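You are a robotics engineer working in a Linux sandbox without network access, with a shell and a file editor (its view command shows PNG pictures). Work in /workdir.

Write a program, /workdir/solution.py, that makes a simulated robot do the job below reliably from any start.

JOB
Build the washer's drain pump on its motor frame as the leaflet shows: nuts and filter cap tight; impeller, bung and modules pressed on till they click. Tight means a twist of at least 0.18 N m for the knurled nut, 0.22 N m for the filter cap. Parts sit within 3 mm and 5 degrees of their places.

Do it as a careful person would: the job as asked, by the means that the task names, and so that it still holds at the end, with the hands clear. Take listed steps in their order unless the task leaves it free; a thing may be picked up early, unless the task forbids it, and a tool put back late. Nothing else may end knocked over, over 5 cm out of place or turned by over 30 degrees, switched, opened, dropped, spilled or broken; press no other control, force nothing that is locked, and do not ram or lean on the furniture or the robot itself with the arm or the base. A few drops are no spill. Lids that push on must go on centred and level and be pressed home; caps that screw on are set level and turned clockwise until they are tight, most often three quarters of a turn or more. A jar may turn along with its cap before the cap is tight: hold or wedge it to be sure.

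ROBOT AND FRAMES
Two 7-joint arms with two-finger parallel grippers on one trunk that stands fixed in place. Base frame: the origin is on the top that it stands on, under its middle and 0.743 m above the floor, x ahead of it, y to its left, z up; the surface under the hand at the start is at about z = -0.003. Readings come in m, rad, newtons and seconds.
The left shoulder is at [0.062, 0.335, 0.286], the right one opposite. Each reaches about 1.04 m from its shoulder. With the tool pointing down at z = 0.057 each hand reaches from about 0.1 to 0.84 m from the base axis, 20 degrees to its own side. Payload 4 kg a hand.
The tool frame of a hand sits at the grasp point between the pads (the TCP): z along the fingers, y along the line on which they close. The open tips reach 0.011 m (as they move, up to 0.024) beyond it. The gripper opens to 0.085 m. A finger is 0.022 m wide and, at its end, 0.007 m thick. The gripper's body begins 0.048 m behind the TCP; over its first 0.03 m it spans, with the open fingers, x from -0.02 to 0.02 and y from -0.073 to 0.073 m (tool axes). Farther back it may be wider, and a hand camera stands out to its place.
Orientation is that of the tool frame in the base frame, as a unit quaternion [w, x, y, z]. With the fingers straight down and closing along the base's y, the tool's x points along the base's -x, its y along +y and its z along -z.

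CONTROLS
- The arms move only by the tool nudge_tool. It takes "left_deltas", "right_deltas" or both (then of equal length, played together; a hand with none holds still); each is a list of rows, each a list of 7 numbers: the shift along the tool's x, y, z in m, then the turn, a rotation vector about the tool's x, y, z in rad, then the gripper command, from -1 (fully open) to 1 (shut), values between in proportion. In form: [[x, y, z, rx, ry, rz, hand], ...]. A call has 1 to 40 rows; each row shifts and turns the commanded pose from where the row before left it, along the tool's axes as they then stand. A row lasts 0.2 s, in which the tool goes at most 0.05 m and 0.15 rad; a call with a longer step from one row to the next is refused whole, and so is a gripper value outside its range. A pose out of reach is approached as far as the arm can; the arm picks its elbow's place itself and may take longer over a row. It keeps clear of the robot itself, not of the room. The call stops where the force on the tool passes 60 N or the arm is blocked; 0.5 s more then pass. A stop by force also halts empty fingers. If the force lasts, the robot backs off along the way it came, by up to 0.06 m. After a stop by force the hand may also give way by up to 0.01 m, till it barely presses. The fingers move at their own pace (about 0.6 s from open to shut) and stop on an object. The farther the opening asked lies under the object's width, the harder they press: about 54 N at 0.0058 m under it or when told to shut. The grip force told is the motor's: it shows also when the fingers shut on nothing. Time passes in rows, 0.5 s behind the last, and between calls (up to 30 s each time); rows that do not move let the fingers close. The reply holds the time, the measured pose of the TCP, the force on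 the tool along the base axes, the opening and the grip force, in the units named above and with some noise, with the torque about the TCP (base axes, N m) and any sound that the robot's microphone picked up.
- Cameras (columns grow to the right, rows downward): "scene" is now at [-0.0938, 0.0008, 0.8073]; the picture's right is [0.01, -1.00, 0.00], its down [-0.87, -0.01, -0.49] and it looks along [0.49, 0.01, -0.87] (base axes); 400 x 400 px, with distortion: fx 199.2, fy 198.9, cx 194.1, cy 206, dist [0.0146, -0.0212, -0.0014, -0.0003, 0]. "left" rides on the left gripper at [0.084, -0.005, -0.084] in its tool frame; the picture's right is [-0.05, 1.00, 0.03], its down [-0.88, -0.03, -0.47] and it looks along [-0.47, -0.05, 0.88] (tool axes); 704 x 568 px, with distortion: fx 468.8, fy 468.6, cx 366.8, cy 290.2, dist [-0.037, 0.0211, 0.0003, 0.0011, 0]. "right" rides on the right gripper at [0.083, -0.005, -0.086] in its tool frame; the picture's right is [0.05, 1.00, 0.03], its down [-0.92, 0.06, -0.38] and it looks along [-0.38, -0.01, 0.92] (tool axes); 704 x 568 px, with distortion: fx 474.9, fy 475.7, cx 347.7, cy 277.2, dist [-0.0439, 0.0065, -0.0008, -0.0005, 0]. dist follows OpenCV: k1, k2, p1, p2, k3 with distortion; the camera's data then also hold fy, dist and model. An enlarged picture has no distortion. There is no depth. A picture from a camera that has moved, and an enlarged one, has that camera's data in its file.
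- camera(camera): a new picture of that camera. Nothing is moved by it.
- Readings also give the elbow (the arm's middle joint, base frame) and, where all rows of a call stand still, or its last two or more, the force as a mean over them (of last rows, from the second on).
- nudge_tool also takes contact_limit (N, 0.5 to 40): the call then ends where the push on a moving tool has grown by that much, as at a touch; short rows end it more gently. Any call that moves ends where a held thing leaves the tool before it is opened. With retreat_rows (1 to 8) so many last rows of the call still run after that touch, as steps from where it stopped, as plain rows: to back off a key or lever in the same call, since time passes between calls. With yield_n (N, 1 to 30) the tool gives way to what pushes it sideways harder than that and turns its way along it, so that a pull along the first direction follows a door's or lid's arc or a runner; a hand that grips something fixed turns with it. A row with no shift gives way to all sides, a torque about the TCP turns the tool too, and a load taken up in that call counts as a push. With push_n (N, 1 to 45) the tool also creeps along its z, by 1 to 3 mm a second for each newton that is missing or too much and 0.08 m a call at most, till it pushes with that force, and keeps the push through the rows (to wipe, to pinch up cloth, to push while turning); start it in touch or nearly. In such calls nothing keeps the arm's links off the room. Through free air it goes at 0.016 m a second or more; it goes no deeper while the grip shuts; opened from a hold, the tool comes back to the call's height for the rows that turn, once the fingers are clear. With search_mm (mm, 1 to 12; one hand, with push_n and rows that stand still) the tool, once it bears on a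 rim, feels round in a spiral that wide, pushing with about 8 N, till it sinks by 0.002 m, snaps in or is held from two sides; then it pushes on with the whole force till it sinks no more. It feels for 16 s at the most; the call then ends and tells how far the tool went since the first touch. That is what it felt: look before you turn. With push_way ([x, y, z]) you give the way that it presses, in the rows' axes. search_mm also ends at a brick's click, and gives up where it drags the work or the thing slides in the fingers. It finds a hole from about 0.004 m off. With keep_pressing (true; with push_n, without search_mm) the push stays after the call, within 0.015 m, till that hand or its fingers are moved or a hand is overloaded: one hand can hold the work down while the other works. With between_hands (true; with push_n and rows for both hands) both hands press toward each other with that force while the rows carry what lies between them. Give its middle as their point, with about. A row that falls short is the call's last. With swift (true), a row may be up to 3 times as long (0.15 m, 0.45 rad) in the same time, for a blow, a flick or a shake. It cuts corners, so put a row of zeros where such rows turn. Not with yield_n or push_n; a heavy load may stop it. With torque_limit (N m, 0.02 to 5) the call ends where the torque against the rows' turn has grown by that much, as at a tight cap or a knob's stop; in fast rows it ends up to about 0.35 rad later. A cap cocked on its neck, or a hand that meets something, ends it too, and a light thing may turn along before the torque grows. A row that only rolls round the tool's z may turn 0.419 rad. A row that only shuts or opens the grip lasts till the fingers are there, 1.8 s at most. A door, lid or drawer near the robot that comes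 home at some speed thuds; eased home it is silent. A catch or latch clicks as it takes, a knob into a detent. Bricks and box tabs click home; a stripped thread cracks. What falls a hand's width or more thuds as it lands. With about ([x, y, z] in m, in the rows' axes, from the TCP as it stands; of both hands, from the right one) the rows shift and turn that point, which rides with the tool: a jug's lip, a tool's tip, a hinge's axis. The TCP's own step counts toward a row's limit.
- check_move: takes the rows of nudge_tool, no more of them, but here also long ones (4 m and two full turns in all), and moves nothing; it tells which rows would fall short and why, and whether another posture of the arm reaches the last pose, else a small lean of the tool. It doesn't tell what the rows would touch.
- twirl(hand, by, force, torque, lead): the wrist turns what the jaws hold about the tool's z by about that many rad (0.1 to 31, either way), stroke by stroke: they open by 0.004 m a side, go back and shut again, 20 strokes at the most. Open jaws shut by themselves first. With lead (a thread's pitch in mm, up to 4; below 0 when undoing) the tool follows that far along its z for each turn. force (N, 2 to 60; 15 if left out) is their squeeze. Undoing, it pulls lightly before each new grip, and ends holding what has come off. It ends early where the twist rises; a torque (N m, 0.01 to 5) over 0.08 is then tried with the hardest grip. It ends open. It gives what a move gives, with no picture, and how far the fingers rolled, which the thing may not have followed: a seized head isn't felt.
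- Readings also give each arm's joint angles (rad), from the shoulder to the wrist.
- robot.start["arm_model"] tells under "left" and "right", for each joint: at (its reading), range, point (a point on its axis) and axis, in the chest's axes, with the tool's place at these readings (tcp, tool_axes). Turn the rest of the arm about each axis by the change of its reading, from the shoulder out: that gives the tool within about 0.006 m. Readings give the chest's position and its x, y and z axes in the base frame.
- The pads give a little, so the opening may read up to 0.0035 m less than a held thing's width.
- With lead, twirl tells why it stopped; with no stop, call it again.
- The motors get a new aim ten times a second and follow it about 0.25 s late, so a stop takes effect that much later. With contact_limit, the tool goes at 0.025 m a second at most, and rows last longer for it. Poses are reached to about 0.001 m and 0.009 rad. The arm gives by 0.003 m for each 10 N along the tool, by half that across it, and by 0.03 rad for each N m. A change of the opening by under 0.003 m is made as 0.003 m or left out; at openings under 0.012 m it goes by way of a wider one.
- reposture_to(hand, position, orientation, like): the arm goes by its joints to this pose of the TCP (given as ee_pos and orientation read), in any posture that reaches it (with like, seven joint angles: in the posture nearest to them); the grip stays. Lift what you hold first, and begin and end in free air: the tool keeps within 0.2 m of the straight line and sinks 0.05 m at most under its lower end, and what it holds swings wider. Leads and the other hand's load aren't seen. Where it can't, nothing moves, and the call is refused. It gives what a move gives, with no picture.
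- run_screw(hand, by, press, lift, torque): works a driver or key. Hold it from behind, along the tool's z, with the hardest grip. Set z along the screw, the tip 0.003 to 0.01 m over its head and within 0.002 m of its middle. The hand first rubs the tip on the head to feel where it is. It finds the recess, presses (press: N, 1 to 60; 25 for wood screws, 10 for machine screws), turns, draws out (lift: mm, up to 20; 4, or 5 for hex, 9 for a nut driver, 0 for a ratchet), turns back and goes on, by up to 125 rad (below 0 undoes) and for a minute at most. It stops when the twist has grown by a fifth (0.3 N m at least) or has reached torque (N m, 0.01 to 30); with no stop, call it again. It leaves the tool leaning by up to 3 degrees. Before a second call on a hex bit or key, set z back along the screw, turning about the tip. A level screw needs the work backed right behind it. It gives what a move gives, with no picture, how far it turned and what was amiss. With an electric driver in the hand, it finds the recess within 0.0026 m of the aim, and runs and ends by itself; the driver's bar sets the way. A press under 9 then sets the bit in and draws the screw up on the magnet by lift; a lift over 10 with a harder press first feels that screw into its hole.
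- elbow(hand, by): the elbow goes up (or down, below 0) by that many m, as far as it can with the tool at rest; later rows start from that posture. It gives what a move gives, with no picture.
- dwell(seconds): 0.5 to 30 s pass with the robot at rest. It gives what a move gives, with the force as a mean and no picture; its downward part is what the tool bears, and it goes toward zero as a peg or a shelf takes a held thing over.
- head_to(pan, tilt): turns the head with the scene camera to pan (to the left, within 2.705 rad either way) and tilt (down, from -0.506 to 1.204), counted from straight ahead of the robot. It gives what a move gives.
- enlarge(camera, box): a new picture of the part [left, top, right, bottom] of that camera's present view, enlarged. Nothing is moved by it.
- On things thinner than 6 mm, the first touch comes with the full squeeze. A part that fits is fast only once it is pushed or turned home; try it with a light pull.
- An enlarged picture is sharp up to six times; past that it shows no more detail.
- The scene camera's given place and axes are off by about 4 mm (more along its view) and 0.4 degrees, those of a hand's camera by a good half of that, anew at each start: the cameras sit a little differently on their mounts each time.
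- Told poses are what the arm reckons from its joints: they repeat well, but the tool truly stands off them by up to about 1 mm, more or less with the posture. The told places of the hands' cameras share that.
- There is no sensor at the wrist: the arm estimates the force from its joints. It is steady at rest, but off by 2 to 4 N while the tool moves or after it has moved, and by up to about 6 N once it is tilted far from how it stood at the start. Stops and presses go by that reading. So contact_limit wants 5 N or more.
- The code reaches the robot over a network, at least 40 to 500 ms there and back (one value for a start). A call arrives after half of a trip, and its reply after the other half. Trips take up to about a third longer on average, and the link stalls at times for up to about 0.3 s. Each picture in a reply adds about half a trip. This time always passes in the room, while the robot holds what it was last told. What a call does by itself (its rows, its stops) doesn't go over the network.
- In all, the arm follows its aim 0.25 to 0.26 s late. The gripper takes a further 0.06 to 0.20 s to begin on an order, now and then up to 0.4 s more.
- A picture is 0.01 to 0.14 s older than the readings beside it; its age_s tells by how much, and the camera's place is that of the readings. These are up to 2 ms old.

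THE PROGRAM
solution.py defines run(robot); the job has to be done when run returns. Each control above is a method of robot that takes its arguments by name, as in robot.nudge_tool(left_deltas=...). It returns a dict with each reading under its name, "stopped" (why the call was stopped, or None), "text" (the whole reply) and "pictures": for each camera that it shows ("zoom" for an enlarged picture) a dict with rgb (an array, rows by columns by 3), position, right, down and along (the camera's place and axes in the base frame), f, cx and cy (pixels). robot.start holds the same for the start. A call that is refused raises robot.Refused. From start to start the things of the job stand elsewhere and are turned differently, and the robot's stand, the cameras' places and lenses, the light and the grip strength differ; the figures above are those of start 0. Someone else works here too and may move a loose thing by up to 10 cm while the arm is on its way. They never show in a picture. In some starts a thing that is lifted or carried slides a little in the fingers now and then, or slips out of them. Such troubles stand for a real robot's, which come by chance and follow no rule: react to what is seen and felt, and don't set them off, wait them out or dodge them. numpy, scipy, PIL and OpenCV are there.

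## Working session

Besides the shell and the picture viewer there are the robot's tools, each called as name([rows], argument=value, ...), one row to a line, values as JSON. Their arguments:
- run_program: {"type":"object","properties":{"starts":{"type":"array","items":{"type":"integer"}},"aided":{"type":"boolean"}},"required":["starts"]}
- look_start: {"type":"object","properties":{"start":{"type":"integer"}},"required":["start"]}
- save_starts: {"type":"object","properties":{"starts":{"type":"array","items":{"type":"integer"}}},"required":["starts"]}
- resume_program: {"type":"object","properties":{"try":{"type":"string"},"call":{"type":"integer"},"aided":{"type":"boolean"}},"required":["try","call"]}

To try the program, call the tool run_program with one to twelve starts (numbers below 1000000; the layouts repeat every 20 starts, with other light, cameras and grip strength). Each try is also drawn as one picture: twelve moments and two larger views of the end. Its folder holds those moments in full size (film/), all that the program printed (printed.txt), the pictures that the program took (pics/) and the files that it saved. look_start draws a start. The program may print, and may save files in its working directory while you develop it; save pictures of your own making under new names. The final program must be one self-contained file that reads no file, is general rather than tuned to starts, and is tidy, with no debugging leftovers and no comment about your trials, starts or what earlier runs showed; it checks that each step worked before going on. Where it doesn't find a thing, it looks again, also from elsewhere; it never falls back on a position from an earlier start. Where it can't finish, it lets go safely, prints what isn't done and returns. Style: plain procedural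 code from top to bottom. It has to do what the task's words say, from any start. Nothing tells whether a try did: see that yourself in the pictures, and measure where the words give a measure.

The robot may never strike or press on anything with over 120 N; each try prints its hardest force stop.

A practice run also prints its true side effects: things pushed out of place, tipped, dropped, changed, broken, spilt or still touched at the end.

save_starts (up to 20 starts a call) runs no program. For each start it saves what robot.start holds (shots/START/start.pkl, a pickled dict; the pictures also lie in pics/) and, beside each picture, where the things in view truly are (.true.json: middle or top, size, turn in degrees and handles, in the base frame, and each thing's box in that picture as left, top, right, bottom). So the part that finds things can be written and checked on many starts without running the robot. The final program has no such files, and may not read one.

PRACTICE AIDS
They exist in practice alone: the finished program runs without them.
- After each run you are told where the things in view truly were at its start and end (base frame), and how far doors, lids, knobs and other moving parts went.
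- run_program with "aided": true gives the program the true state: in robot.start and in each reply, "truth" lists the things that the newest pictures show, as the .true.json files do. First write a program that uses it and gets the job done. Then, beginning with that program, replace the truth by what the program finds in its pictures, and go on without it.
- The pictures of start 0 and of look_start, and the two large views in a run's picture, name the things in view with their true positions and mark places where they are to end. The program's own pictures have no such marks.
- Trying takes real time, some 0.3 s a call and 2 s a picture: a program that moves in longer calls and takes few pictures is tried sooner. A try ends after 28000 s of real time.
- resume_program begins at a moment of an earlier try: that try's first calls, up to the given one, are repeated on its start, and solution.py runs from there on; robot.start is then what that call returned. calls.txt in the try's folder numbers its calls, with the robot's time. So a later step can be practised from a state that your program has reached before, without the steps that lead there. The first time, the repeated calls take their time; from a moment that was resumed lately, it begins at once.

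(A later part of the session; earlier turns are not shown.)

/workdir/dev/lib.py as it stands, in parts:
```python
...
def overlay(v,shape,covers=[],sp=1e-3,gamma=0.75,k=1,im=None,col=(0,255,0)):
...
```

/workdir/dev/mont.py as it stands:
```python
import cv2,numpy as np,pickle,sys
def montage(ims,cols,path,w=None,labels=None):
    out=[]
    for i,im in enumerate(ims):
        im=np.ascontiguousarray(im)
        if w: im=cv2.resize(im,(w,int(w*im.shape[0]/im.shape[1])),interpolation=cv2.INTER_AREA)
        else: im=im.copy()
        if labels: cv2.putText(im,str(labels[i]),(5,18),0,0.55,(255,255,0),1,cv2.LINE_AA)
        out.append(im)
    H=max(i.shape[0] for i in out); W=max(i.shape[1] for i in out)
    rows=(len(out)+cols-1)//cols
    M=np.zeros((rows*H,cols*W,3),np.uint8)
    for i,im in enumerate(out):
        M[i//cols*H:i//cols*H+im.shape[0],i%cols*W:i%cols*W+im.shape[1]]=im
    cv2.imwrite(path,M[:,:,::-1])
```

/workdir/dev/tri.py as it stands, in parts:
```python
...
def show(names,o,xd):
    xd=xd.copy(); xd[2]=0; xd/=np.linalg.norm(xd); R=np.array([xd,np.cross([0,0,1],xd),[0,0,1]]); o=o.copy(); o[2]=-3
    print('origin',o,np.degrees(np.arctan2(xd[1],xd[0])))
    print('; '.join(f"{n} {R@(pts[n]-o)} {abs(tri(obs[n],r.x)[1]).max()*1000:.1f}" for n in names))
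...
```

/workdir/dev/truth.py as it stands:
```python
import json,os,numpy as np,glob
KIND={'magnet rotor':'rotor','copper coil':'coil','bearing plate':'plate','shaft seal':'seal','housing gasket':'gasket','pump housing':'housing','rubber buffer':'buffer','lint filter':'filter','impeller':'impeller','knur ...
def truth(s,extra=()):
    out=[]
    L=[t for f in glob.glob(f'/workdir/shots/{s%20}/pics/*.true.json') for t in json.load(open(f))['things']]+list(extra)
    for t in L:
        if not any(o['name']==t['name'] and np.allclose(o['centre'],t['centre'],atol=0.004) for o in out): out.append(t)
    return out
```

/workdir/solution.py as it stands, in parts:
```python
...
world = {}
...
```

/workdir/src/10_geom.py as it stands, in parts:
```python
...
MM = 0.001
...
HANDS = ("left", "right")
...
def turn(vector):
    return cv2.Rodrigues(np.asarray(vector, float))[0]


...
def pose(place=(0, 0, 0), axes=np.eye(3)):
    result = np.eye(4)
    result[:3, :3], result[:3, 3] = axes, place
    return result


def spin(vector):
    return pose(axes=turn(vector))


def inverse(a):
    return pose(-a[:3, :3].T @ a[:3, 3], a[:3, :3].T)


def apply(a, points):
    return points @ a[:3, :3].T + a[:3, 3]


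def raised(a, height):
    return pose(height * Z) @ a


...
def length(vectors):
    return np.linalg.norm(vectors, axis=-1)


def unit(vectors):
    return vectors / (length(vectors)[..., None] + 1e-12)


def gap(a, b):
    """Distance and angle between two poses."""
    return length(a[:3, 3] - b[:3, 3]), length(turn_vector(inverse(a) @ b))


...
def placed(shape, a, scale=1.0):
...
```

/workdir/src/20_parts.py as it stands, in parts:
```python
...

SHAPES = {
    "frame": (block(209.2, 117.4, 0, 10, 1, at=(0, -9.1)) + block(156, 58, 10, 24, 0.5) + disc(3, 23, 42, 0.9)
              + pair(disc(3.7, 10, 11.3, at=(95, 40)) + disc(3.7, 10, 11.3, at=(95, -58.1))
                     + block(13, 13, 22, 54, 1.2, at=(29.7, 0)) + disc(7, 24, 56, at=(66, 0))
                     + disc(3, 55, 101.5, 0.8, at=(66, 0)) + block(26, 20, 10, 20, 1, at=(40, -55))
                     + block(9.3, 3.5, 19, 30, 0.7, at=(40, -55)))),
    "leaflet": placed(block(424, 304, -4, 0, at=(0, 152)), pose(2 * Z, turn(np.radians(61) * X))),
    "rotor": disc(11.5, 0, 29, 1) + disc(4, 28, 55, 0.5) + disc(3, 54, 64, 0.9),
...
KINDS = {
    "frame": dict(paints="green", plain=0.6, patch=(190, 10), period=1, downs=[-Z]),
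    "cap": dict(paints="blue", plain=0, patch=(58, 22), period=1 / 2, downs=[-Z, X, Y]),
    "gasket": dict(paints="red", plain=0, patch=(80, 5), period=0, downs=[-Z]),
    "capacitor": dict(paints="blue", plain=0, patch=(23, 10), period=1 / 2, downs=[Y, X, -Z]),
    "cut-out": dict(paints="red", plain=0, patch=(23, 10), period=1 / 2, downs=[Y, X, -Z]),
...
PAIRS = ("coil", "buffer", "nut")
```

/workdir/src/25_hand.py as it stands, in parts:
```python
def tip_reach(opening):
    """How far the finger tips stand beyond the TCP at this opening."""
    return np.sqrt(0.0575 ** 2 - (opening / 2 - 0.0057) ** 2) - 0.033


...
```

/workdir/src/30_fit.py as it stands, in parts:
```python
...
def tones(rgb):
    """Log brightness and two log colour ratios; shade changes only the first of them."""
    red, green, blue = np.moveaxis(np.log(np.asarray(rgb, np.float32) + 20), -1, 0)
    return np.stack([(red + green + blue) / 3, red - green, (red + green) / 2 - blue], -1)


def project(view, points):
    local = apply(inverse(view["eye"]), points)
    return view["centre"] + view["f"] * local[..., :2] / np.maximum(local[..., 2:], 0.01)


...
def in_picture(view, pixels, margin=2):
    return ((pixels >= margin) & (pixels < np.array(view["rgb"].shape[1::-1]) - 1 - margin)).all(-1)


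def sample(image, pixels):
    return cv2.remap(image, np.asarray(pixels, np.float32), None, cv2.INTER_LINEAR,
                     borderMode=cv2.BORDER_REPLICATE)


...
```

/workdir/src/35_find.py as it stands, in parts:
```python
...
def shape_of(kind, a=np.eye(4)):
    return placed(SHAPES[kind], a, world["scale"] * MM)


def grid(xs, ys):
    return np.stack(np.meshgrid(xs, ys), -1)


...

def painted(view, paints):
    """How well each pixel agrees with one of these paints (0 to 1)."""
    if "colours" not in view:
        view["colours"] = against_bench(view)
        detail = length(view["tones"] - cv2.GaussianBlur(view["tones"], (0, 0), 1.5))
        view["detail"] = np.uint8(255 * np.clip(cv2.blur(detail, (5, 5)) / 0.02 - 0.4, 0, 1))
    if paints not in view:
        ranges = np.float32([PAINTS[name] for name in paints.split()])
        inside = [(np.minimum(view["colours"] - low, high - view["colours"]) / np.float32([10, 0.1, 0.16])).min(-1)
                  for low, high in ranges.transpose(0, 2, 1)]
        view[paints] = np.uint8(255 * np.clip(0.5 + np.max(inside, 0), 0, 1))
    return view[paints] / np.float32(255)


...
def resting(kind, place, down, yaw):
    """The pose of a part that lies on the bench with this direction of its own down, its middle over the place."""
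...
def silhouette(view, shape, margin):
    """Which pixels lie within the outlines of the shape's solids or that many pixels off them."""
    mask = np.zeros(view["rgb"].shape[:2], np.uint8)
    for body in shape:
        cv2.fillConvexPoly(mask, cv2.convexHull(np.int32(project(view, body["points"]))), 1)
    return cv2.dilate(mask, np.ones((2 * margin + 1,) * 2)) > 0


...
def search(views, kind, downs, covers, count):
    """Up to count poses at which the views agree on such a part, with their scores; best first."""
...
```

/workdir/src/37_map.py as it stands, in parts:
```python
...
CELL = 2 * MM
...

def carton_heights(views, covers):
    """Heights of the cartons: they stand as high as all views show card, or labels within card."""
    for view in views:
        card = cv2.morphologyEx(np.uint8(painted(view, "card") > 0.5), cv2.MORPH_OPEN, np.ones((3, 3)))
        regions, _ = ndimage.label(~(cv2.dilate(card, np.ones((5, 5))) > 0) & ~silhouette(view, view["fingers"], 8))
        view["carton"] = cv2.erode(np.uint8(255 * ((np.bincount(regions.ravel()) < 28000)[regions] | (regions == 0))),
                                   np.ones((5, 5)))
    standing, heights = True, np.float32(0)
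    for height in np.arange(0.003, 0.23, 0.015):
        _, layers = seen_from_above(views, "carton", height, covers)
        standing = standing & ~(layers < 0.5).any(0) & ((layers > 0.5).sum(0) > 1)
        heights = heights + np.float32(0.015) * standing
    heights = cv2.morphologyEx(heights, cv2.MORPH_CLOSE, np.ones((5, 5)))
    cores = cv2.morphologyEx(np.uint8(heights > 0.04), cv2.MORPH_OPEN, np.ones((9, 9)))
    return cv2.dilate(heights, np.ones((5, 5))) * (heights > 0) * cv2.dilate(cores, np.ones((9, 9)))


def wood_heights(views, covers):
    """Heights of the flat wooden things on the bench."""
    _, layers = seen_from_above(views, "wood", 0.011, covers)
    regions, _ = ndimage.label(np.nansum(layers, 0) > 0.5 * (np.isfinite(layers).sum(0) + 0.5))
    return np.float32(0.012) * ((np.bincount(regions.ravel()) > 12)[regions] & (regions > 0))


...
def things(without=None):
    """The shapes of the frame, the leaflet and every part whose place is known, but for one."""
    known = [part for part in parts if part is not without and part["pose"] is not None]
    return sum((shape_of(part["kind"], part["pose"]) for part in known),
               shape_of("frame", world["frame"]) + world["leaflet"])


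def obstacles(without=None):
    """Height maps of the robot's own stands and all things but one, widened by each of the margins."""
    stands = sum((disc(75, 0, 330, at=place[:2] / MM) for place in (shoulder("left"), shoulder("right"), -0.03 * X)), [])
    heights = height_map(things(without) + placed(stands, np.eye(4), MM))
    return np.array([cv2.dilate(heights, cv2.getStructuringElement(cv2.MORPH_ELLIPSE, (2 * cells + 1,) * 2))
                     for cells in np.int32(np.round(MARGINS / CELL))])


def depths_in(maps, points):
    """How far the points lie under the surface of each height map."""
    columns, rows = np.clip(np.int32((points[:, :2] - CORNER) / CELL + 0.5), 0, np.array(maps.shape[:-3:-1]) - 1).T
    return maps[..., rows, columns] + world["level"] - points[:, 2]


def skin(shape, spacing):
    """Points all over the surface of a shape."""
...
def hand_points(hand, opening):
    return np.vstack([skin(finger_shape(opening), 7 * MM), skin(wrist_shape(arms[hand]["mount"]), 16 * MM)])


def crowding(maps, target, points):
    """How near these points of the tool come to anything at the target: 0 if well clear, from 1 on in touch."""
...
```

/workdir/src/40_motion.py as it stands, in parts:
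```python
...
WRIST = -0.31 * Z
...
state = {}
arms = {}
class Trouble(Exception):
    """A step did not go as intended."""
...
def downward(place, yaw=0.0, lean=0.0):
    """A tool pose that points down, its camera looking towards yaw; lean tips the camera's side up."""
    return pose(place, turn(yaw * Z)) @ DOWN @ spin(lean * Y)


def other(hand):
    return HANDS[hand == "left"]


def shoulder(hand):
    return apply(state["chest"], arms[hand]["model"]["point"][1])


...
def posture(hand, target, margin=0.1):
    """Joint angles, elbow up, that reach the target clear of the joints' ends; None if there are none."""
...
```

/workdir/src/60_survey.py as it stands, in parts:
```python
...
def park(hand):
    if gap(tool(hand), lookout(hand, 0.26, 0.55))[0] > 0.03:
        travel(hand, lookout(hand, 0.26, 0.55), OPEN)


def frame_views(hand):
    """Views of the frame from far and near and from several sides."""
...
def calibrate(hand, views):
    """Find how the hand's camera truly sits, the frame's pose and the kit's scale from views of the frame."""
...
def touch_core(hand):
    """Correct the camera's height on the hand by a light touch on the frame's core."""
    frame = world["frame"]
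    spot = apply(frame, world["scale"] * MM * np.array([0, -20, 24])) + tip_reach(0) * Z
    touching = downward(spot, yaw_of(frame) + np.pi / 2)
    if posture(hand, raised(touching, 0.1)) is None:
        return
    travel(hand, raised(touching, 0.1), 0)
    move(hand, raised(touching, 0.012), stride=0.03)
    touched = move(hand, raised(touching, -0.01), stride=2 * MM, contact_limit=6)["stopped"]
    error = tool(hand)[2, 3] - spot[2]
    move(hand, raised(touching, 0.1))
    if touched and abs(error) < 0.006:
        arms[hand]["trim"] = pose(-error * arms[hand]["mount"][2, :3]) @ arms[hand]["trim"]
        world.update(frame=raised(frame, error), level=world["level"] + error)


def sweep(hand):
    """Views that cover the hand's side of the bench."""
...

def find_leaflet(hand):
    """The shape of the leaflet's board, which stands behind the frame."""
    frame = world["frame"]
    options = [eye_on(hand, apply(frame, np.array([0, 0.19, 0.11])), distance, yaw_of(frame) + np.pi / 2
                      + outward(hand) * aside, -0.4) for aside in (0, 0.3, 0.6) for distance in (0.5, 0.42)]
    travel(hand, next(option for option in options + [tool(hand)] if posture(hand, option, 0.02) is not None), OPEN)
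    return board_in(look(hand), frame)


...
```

View /workdir/tmp/a.png

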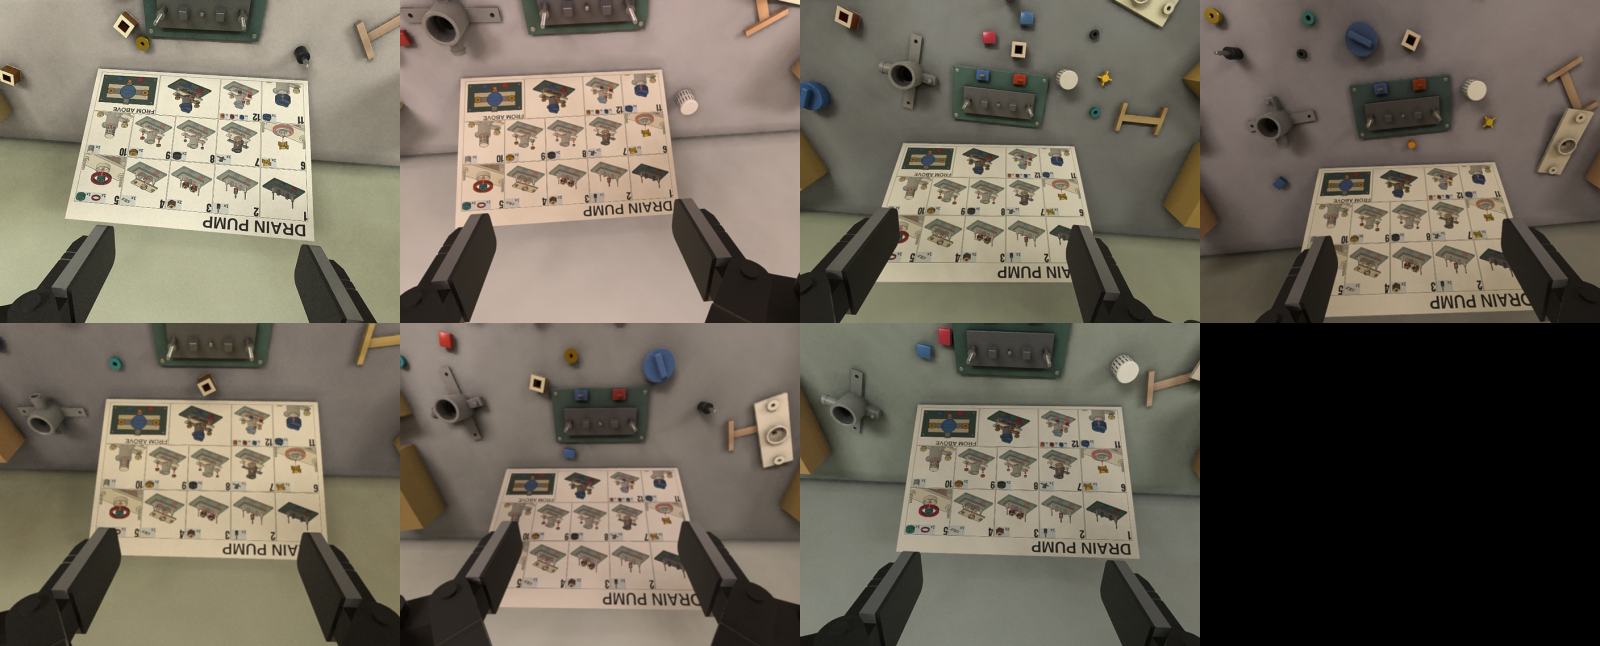

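View /workdir/tmp/b.png

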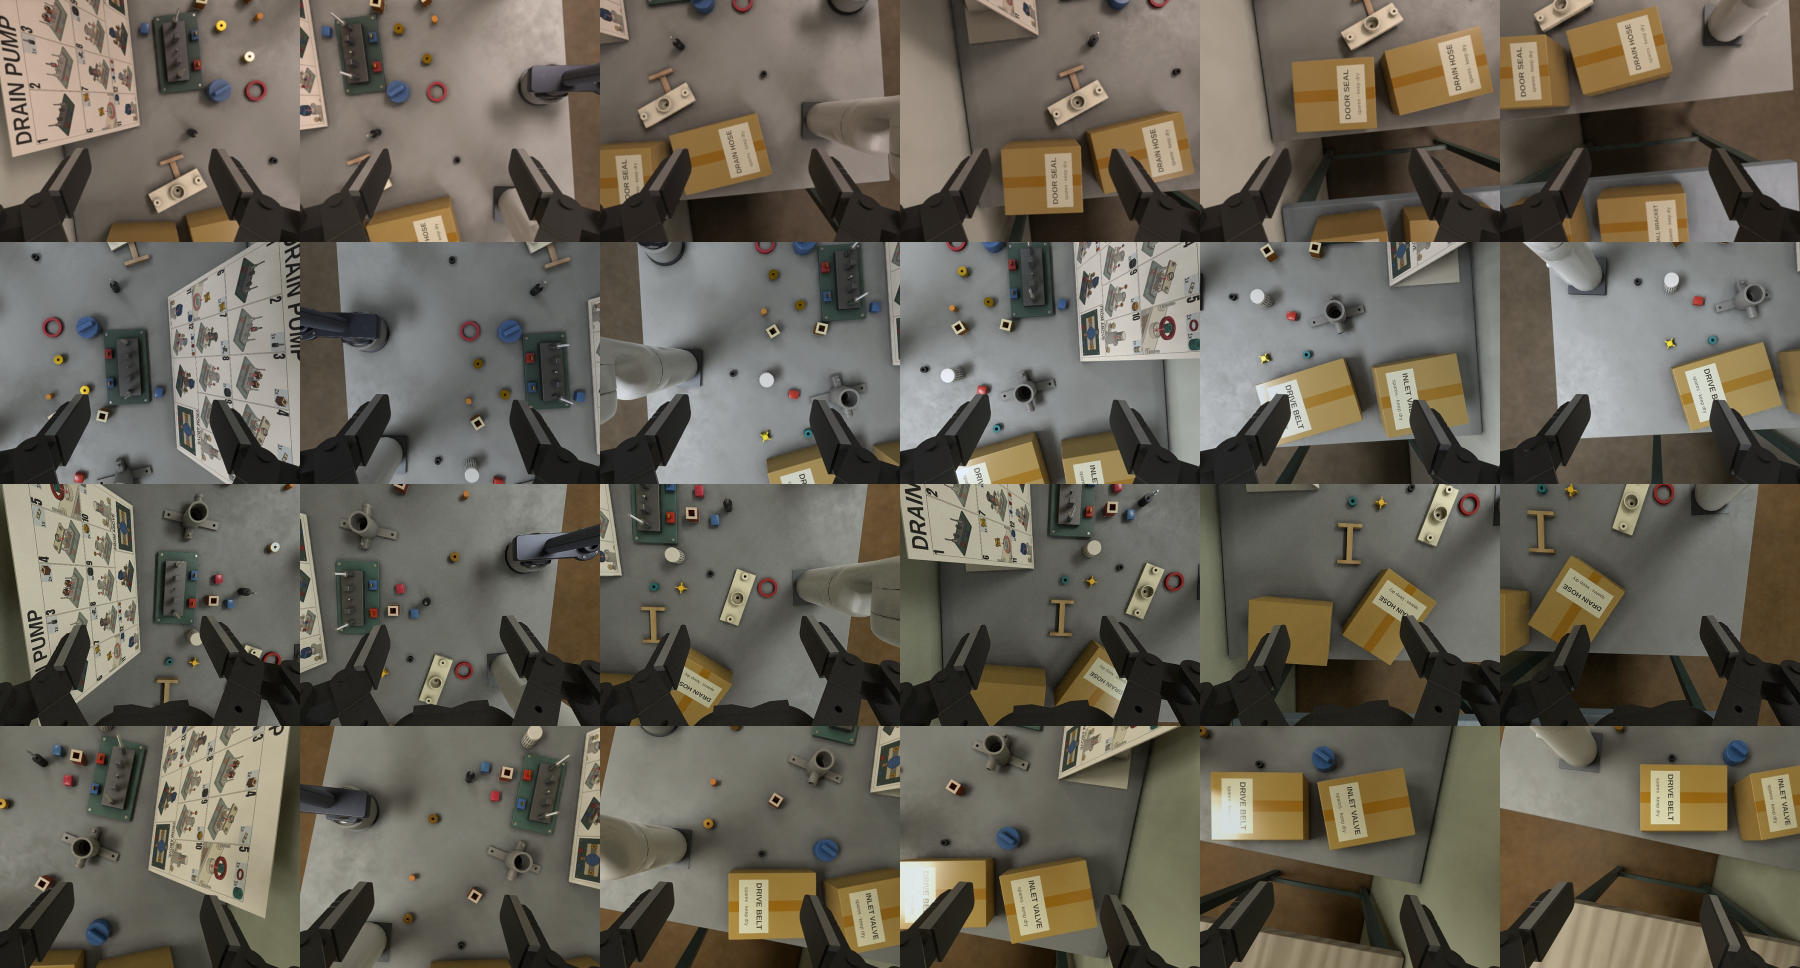

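```bash
cd /workdir && python - <<'E'
s=open('src/60_survey.py').read()
s=s[:s.index('def find_leaflet')]
s=s.replace("raised(touching, 0.012), stride=0.03","raised(touching, 0.02), stride=0.03").replace("raised(touching, -0.01), stride=2 * MM","raised(touching, -0.014), stride=3 * MM").replace("abs(error) < 0.006","abs(error) < 0.012")
s+='''def find_parts(views, kinds):
    """Give a place to each part of these kinds that has none and that the views show."""
    for kind in kinds:
        for downs in (KINDS[kind]["downs"][:1], KINDS[kind]["downs"]):
            missing = [part for part in parts if part["kind"] == kind and part["pose"] is None]
            if missing:
                for part, (where, score) in zip(missing, search(views, kind, downs, things(), len(missing))):
                    if score > 0.45:
                        part["pose"] = where
                    note("found", kind, where[:3, 3], score)


def survey():
    """Find the frame, calibrate both hands on it, and map the bench with the parts on it."""
    world["cartons"][:] = 0.26
    park("right")
    views = sweep("left") + sweep("right")
    world["cartons"][:] = 0
    frames = search(views, "frame", [-Z], [], 1)
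    if not frames or frames[0][1] < 0.3:
        raise Trouble("the motor frame was not found")
    world["frame"] = frames[0][0]
    for hand in HANDS[::-1]:
        world["leaflet"] = find_leaflet(views)
        world["cartons"] = carton_heights(views, "card", things())
        park(other(hand))
        calibrate(hand, frame_views(hand))
        touch_core(hand)
        note(hand, world["frame"][:3, 3] / MM, world["scale"])
        for view in views:
            view["eye"] = view["tool"] @ arms[view["hand"]]["mount"] @ arms[view["hand"]]["trim"]
    world["leaflet"] = find_leaflet(views)
    find_parts(views, list(KINDS)[1:])
    world["cartons"] = np.maximum(carton_heights(views, "card white", things()), wood_heights(views, things()))


'''
open('src/60_survey.py','w').write(s)
s=open('src/37_map.py').read()
s=s.replace('def carton_heights(views, covers):','''def rise_across(views, points):
    """How much the brightness rises from column to column of a grid of points, over all rows and views."""
    rises = []
    for view in views:
        pixels = project(view, points)
        light = sample(np.where(silhouette(view, view["fingers"], 10), np.float32(np.nan), view["tones"][..., 0]), pixels)
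        light = np.where(in_picture(view, pixels), light, np.nan)
        rises.append(np.tanh(ndimage.correlate1d(light, [-0.5] * 5 + [0] + [0.5] * 5)))
    return np.nansum(rises, (0, 1)) / (np.isfinite(rises).sum((0, 1)) + 5)


def find_leaflet(views):
    """The shape of the leaflet's board, which leans back behind the frame."""
    backs, sides = np.arange(0.07, 0.22, 0.002), np.arange(-0.34, 0.34, 0.002)
    strip = backs[:, None] * Y + np.linspace(-0.12, 0.12, 25)[:, None, None] * X
    turns = [world["frame"] @ spin(angle * Z) for angle in np.arange(-0.2, 0.2, 0.015)]
    rises = np.array([rise_across(views, apply(turned, strip + 2 * MM * Z)) for turned in turns])
    foot = turns[rises.max(1).argmax()] @ pose(backs[rises.max(0).argmax()] * Y)
    rises = rise_across(views, apply(foot @ spin(SLOPE * X), sides[:, None] * X + np.linspace(0.01, 0.2, 30)[:, None, None] * Y))
    widths = sides - sides[:, None]
    merits = (rises[:, None] - rises) * (np.abs(widths - 0.41) < 0.04)
    left, right = sides[merits.max(1).argmax()], sides[merits.max(0).argmax()]
    return placed(SHAPES["leaflet"], foot @ pose((left + right) / 2 * X), (right - left) / 424)


def carton_heights(views, paints, covers):''').replace('painted(view, "card")','painted(view, paints)')
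open('src/37_map.py','w').write(s)
s=open('src/20_parts.py').read()
s=s.replace('SHAPES = {','SLOPE = np.radians(61)\nSHAPES = {').replace('turn(np.radians(61) * X)','turn(SLOPE * X)')
open('src/20_parts.py','w').write(s)
E
cat > dev/t6.py <<'E'
exec(open('/workdir/dev/lib.py').read())
def note(*a): pass
ims=[]
for run in sys.argv[2:]:
    s=int(run.split('start')[1])
    D=pickle.load(open(f'runs/{run}/shots.pkl','rb')); arms.update(D['arms']); world.update(D['world']); state['chest']=D['chest']
    V=D['sweep']
    if s in(20,25): arms['right']['trim']=pose(-(D['wleft']['level']-D['wright']['level'])*arms['right']['mount'][2,:3])@arms['right']['trim']
    for v in V: v['tones']=cv2.GaussianBlur(tones(v['rgb']),(0,0),0.8); v['eye']=v['tool']@arms[v['hand']]['mount']@arms[v['hand']]['trim']
    parts[:]=[dict(kind=k,pose=None) for k in list(KINDS)[1:] for _ in range(1+(k in PAIRS))]
    t0=time.time(); world['leaflet']=find_leaflet(V); t1=time.time(); world['cartons']=carton_heights(V,'card',things()); t2=time.time()
    find_parts(V,list(KINDS)[1:]); t3=time.time()
    world["cartons"] = np.maximum(carton_heights(V, "card white", things()), wood_heights(V, things())); t4=time.time()
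    H=obstacles()[0]; print(s,[p['kind'] for p in parts if p['pose'] is None],np.diff([t0,t1,t2,t3,t4,time.time()]))
    pickle.dump((world,arms,parts,state),open(f'tmp/w{s}.pkl','wb'))
    ims.append(cv2.applyColorMap(np.uint8(np.clip(np.sqrt(H/0.27),0,1)*255),cv2.COLORMAP_TURBO)[::-1,:,::-1])
    ims[-1]=np.vstack([ims[-1],cv2.resize(overlay(V[0],world['leaflet'],sp=2e-3),(480,389))])
montage(ims,7,sys.argv[1],260)
E
python dev/t6.py tmp/a.png 011_start20 011_start22 011_start24 011_start25 & python dev/t6.py tmp/b.png 011_start26 011_start28 011_start29; wait; python -c "
import cv2,numpy as np
cv2.imwrite('/workdir/tmp/c.png',np.hstack([cv2.imread('/workdir/tmp/a.png')[:,:1040],cv2.imread('/workdir/tmp/b.png')[:,:780]]))"
```

```text
26 [] [ 0.369  2.188 29.998  3.471  0.059]
28 [] [ 0.545  2.694 62.701  3.637  0.048]
29 [] [ 0.4    2.806 69.959  2.874  0.044]
20 [] [ 0.341  2.127 64.909  3.454  0.044]
22 [] [ 0.448  2.832 65.995  3.123  0.048]
24 [] [ 0.642  2.688 30.696  3.09   0.04 ]
25 [] [ 0.356  2.155 44.908  2.731  0.045]
```

View /workdir/tmp/c.png

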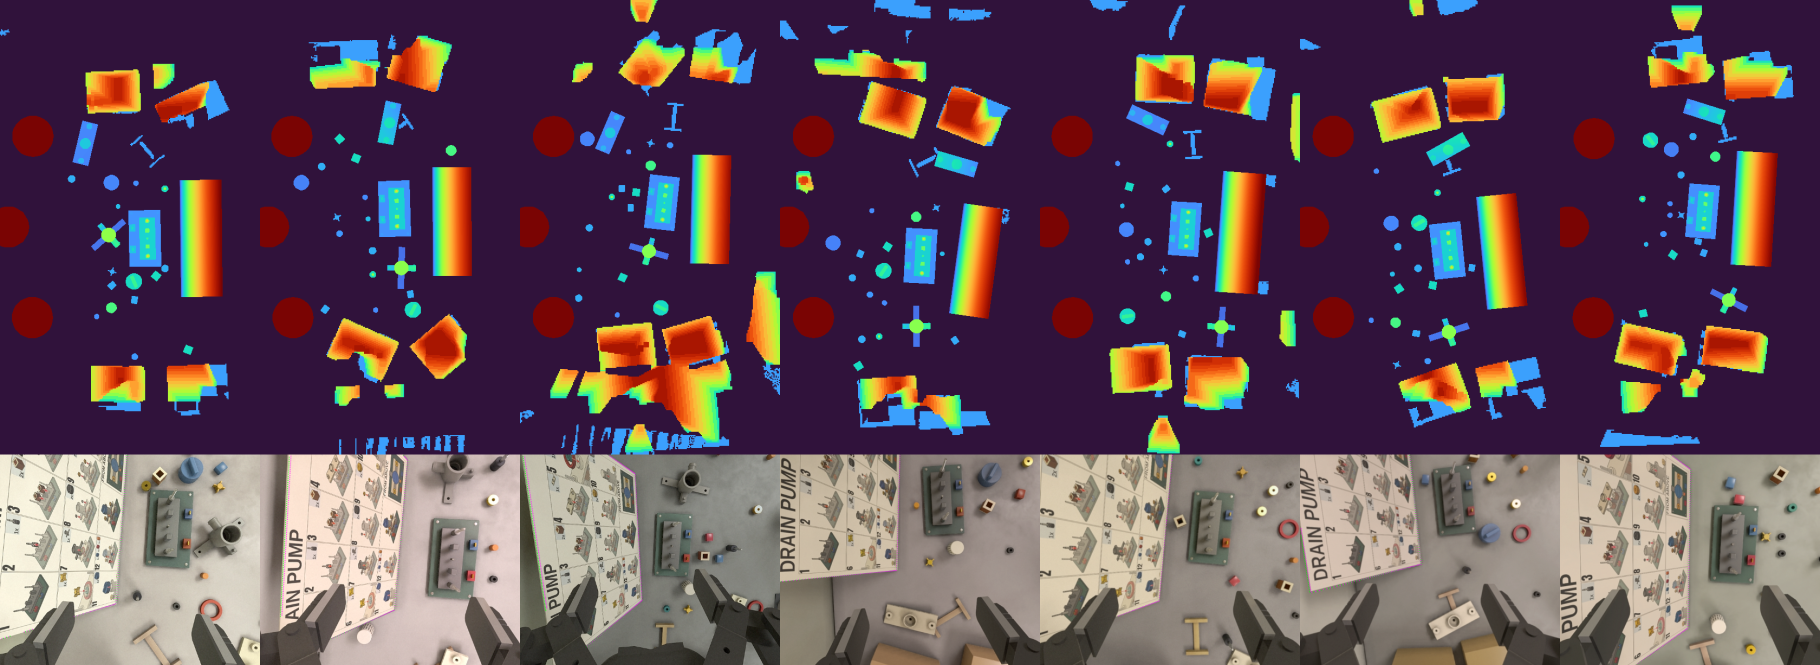

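```bash
cd /workdir && sed -i 's/ & ((layers > 0.5).sum(0) > 1)/ \& (layers > 0.5).any(0)/' src/37_map.py && cat > src/70_plan.py <<'E'
# ---------------------------------------------------------------- choosing a grasp
# A grasp is the tool's pose in the part's frame. The jaws always close across the part's axis.

# Per kind, in mm: the width between the jaws, the height of the grip's middle, how far the tips pass it.
GRIPS = {
    "rotor": (23, 19, 8), "coil": (28, 15, 8), "plate": (38.8, 15, 5), "gasket": (56, 4, 2.5),
    "seal": (22, 7, 2), "impeller": (31, 7, 4), "housing": (52, 52, 8), "buffer": (18, 4.5, 2.5),
    "nut": (26, 11, 2), "filter": (37.6, 41, 3), "cap": (59, 20, 6), "capacitor": (22, 17, 4),
    "cut-out": (22, 17, 4), "bung": (16, 10, 5),
}
LEANS = sorted(np.radians(range(-170, 181, 10)), key=abs)
HOVER = 0.06


def width_of(kind):
    return GRIPS[kind][0] * world["scale"] * MM


def grasp_for(kind, start, azimuth, lean):
    """The grasp from this side and at this lean, drawn back so that no corner of a pad goes too low."""
    width, middle, beyond = np.array(GRIPS[kind]) * world["scale"] * MM
    tips = start @ downward(middle * Z, azimuth, lean) @ pose(beyond * Z)
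    floor = max(apply(start, (middle - beyond) * Z)[2] if start[2, 2] > 0.9 else -1, world["level"] + 1.5 * MM)
    slope, lack = tips[2, 0], max(0, floor - tips[2, 3] + 0.011 * abs(tips[2, 0]))
    slide = min(0.005, lack / (abs(slope) + 1e-6), 0.015 * abs(slope))
    back = (lack - slide * abs(slope)) / max(-tips[2, 2], 0.3) + tip_reach(width)
    return inverse(start) @ tips @ pose((np.sign(slope) * slide, 0, -back))


def effort(hand, target, maps, points):
    """How awkward it is for the hand to work at the target; from 1 on it cannot."""
    cost = crowding(maps, target, points) if target[2, 2] < -0.45 else np.inf
    joints = posture(hand, target) if cost < 2 else None
    if joints is None or posture(hand, raised(target, HOVER), 0.02) is None:
        return np.inf
    stretch = length(apply(target, WRIST) - shoulder(hand))
    return (cost + 0.1 * (1 + target[2, 2]) + 0.002 * joints[6] ** 2
            + np.interp(stretch, [0.24, 0.33, 0.64, 0.71], [0.15, 0, 0, 0.05]))


def best_move(kind, start, goal, maps, leans=LEANS, limit=3.0, barred=()):
    """The easiest way to take a part from one pose to another in one grasp, or None."""
    turns = {0: 1, 1 / 4: 6, 1 / 2: 12, 1: 24}[KINDS[kind]["period"]]
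    sides = {"coil": range(0, 24, 6), "impeller": range(0, 24, 6), "capacitor": (6, 18), "cut-out": (6, 18)}
    points = {hand: hand_points(hand, width_of(kind) + 0.008) for hand in HANDS}
    best = None
    for lean in leans:
        for hand in HANDS:
            takes = {side: start @ downward(0, side * np.pi / 12, lean) for side in sides.get(kind, range(24))}
            takes = [side for side, take in takes.items() if take[2, 2] < -0.45 and abs(take[2, 1]) < 0.22
                     and not any(hand == whose and gap(take, tried)[1] < 0.5 for whose, tried in barred)]
            penalty = 0.15 * abs(np.sin(lean))
            if not takes or penalty >= limit:
                continue
            grasp = spin(-takes[0] * np.pi / 12 * Z) @ grasp_for(kind, start, takes[0] * np.pi / 12, lean)
            grasps = [spin(side * np.pi / 12 * Z) @ grasp for side in range(24)]
            picks = {side: effort(hand, start @ grasps[side], maps, points[hand]) for side in takes}
            for side in range(24):
                cost, take = min([(picks[take] + penalty, take) for take in takes if (side - take) % turns == 0],
                                 default=(np.inf, 0))
                cost += effort(hand, goal @ grasps[side], maps, points[hand]) if cost < limit else 0
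                if cost < limit:
                    best = dict(cost=cost, hand=hand, grasp=grasps[take], goal=goal @ spin((side - take) * np.pi / 12 * Z))
                    limit = cost
    return best


def free_spots(maps):
    """Roomy places on the bench that both arms reach."""
    room = cv2.distanceTransform(np.uint8(maps[0] <= 0), cv2.DIST_L2, 5) * CELL
    spots = CORNER + CELL * grid(range(room.shape[1]), range(room.shape[0]))
    merit = np.minimum(room, 0.1) - 0.2 * np.maximum(length(spots - [0.3, 0]), 0.06) - 9 * (np.abs(spots[..., 0] - 0.35) > 0.2)
    chosen = []
    for _ in range(3):
        chosen.append(spots.reshape(-1, 2)[merit.argmax()])
        merit[length(spots - chosen[-1]) < 0.1] = -9
    return [np.r_[spot, world["level"]] for spot in chosen]


def plan(part, seat, barred=()):
    """A move that takes the part to its seat or else to a place on the bench from which it gets there."""
    kind, start, maps = part["kind"], part["pose"], obstacles(part)
    leans = [0.0] if kind in ("nut", "cap") else LEANS
    best = best_move(kind, start, seat, maps, leans, barred=barred)
    limit = best["cost"] - 0.35 if best else 3.0
    down = -start[2, :3] if abs(start[2, 2]) < 0.5 else Y
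    downs = [-Z] if start[2, 2] > 0.5 else [-Z, unit(down * [1, 1, 0])]
    for spot in free_spots(maps) if limit > 0 else []:
        for rest in [resting(kind, spot, down, yaw) for down in downs for yaw in np.arange(6) * np.pi / 3]:
            if depths_in(maps[3], apply(raised(rest, MM), skin(shape_of(kind), 0.006))).max() > 0:
                continue
            first = best_move(kind, start, raised(rest, 2 * MM), maps, limit=limit, barred=barred)
            second = first and best_move(kind, rest, seat, maps, leans, limit - first["cost"])
            if second:
                best, limit = dict(first, halfway=True), first["cost"] + second["cost"] - 0.05
    if best is None:
        raise Trouble(f"neither hand gets at the {kind}")
    return best


E
cat > dev/t8.py <<'E'
exec(open('/workdir/dev/lib.py').read())
ST=[("rotor",0,0,24),("coil",29.7,0,24),("coil",-29.7,0,24),("plate",0,0,56),("gasket",0,0,64),("seal",0,0,73),("impeller",0,0,79),("housing",0,0,72),("buffer",66,0,78),("buffer",-66,0,78),("nut",66,0,87),("nut",-66,0,87),("filter",0,0,98),("cap",0,0,120),("capacitor",40,-55,20),("cut-out",-40,-55,20),("bung",0,-45,91.4)]
for s in sys.argv[1:]:
    w,a,p,st=pickle.load(open(f'tmp/w{s}.pkl','rb')); world.update(w); arms.update(a); parts[:]=p; state.update(st)
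    out=[]; t0=time.time()
    for k,x,y,z in ST:
        part=[p for p in parts if p['kind']==k and not p.get('fitted')][0]
        seat=world['frame']@pose(np.array([x,y,z])*MM*world['scale'])
        for _ in range(3):
            try: m=plan(part,seat)
            except Trouble as e: out.append(str(e)); break
            T=part['pose']@m['grasp']; G=m['goal']@m['grasp']
            out.append(f"{k[:4]}{'*' if m.get('halfway') else ''}:{m['hand'][0]}{m['cost']:.2f}"+(f"/{np.degrees(np.arcsin(T[2,0])):.0f}" if abs(T[2,0])>0.02 else ''))
            part['pose']=m['goal']
            if not m.get('halfway'): break
            part['pose']=raised(m['goal'],-2*MM)
        part['pose']=seat; part['fitted']=True
    print(s,*out,'%.0fs'%(time.time()-t0))
E
python dev/t8.py 20 22 24 25 & python dev/t8.py 26 28 29; wait
```

```text
26 roto:l0.00 coil:r0.00 coil:r0.07/10 plat:l0.06/-10 gask:l0.00 seal:r0.00 impe:l0.00 hous:r0.01 buff:l0.00 buff:r0.00 nut:l0.00 nut:r0.00 filt:r0.00 cap:l0.04 capa*:r0.49 capa:l0.48/50 cut-:r0.80/30 bung:r0.40/60 29s
28 roto:l0.00 coil:r0.01 coil:l0.00 plat:l0.00/-9 gask:r0.00 seal:r0.10/-30 impe:r0.13/-20 hous:r0.00 buff:l0.07/-10 buff:r0.00 nut:r0.00 nut:l0.00 filt:l0.05/10 cap:l0.00 capa:r1.70/60 cut-*:r0.19/-10 cut-:l0.30/40 bung:l0.26/60 13s
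29 roto:r0.00 coil:l0.30/-30 coil:r0.00 plat:l0.01/7 gask:l0.03/-10 seal:r0.00 impe:r0.45/-40 hous:r0.00 buff:r0.00 buff:r0.00 nut:r0.00 nut:l0.00 filt:l0.00 cap:r0.04 capa:r0.64/-50 cut-:r2.20/-50 bung:r0.45/-40 33s
20 roto:l0.00 coil:r0.11/-20 coil:r0.03 plat:r0.03 gask:l0.00 seal:r0.10/-30 impe:r0.00 hous:l0.00 buff:l0.00 buff:l0.06/10 nut:r0.00 nut:r0.04 filt:r0.03/-10 cap:r0.00 capa:l0.68/40 cut-:l0.67/40 bung:l0.33/50 15s
22 roto:r0.00 coil:r0.00 coil:r0.03 plat:l0.00/-4 gask:r0.00 seal:r0.00 impe:l0.00 hous:l0.00 buff:l0.00 buff:r0.03/-10 nut:l0.00 nut:r0.00 filt:l0.03/-10 cap:r0.00 capa:l0.48/50 cut-*:r0.15/-10 cut-:r0.50/-40 bung:r0.32/50 14s
24 roto:r0.00 coil:l0.00 coil:r0.00 plat:r0.05/10 gask:r0.09/-20 seal:l0.00 impe:l0.00 hous:l0.00 buff:r0.02 buff:l0.07/-20 nut:r0.00 nut*:l0.10/-30 nut:l0.00 filt:l0.00 cap:r0.05 capa:r0.50/-40 cut-:r0.50/-40 bung:r0.34/60 14s
25 roto:r0.06/-10 coil:l0.00 coil:r0.57/-40 plat:l0.00/-6 gask:l0.00 seal:l0.00 impe:r0.00 hous:r0.00 buff:r0.00 buff:l0.02 nut*:l0.09/20 nut:r0.00 nut:l0.00 filt:r0.00 cap:l0.00 capa*:r0.16/-20 capa:l0.50/-40 cut-*:l0.15/-10 cut-:l0.48/50 bung:l1.35/30 50s
```

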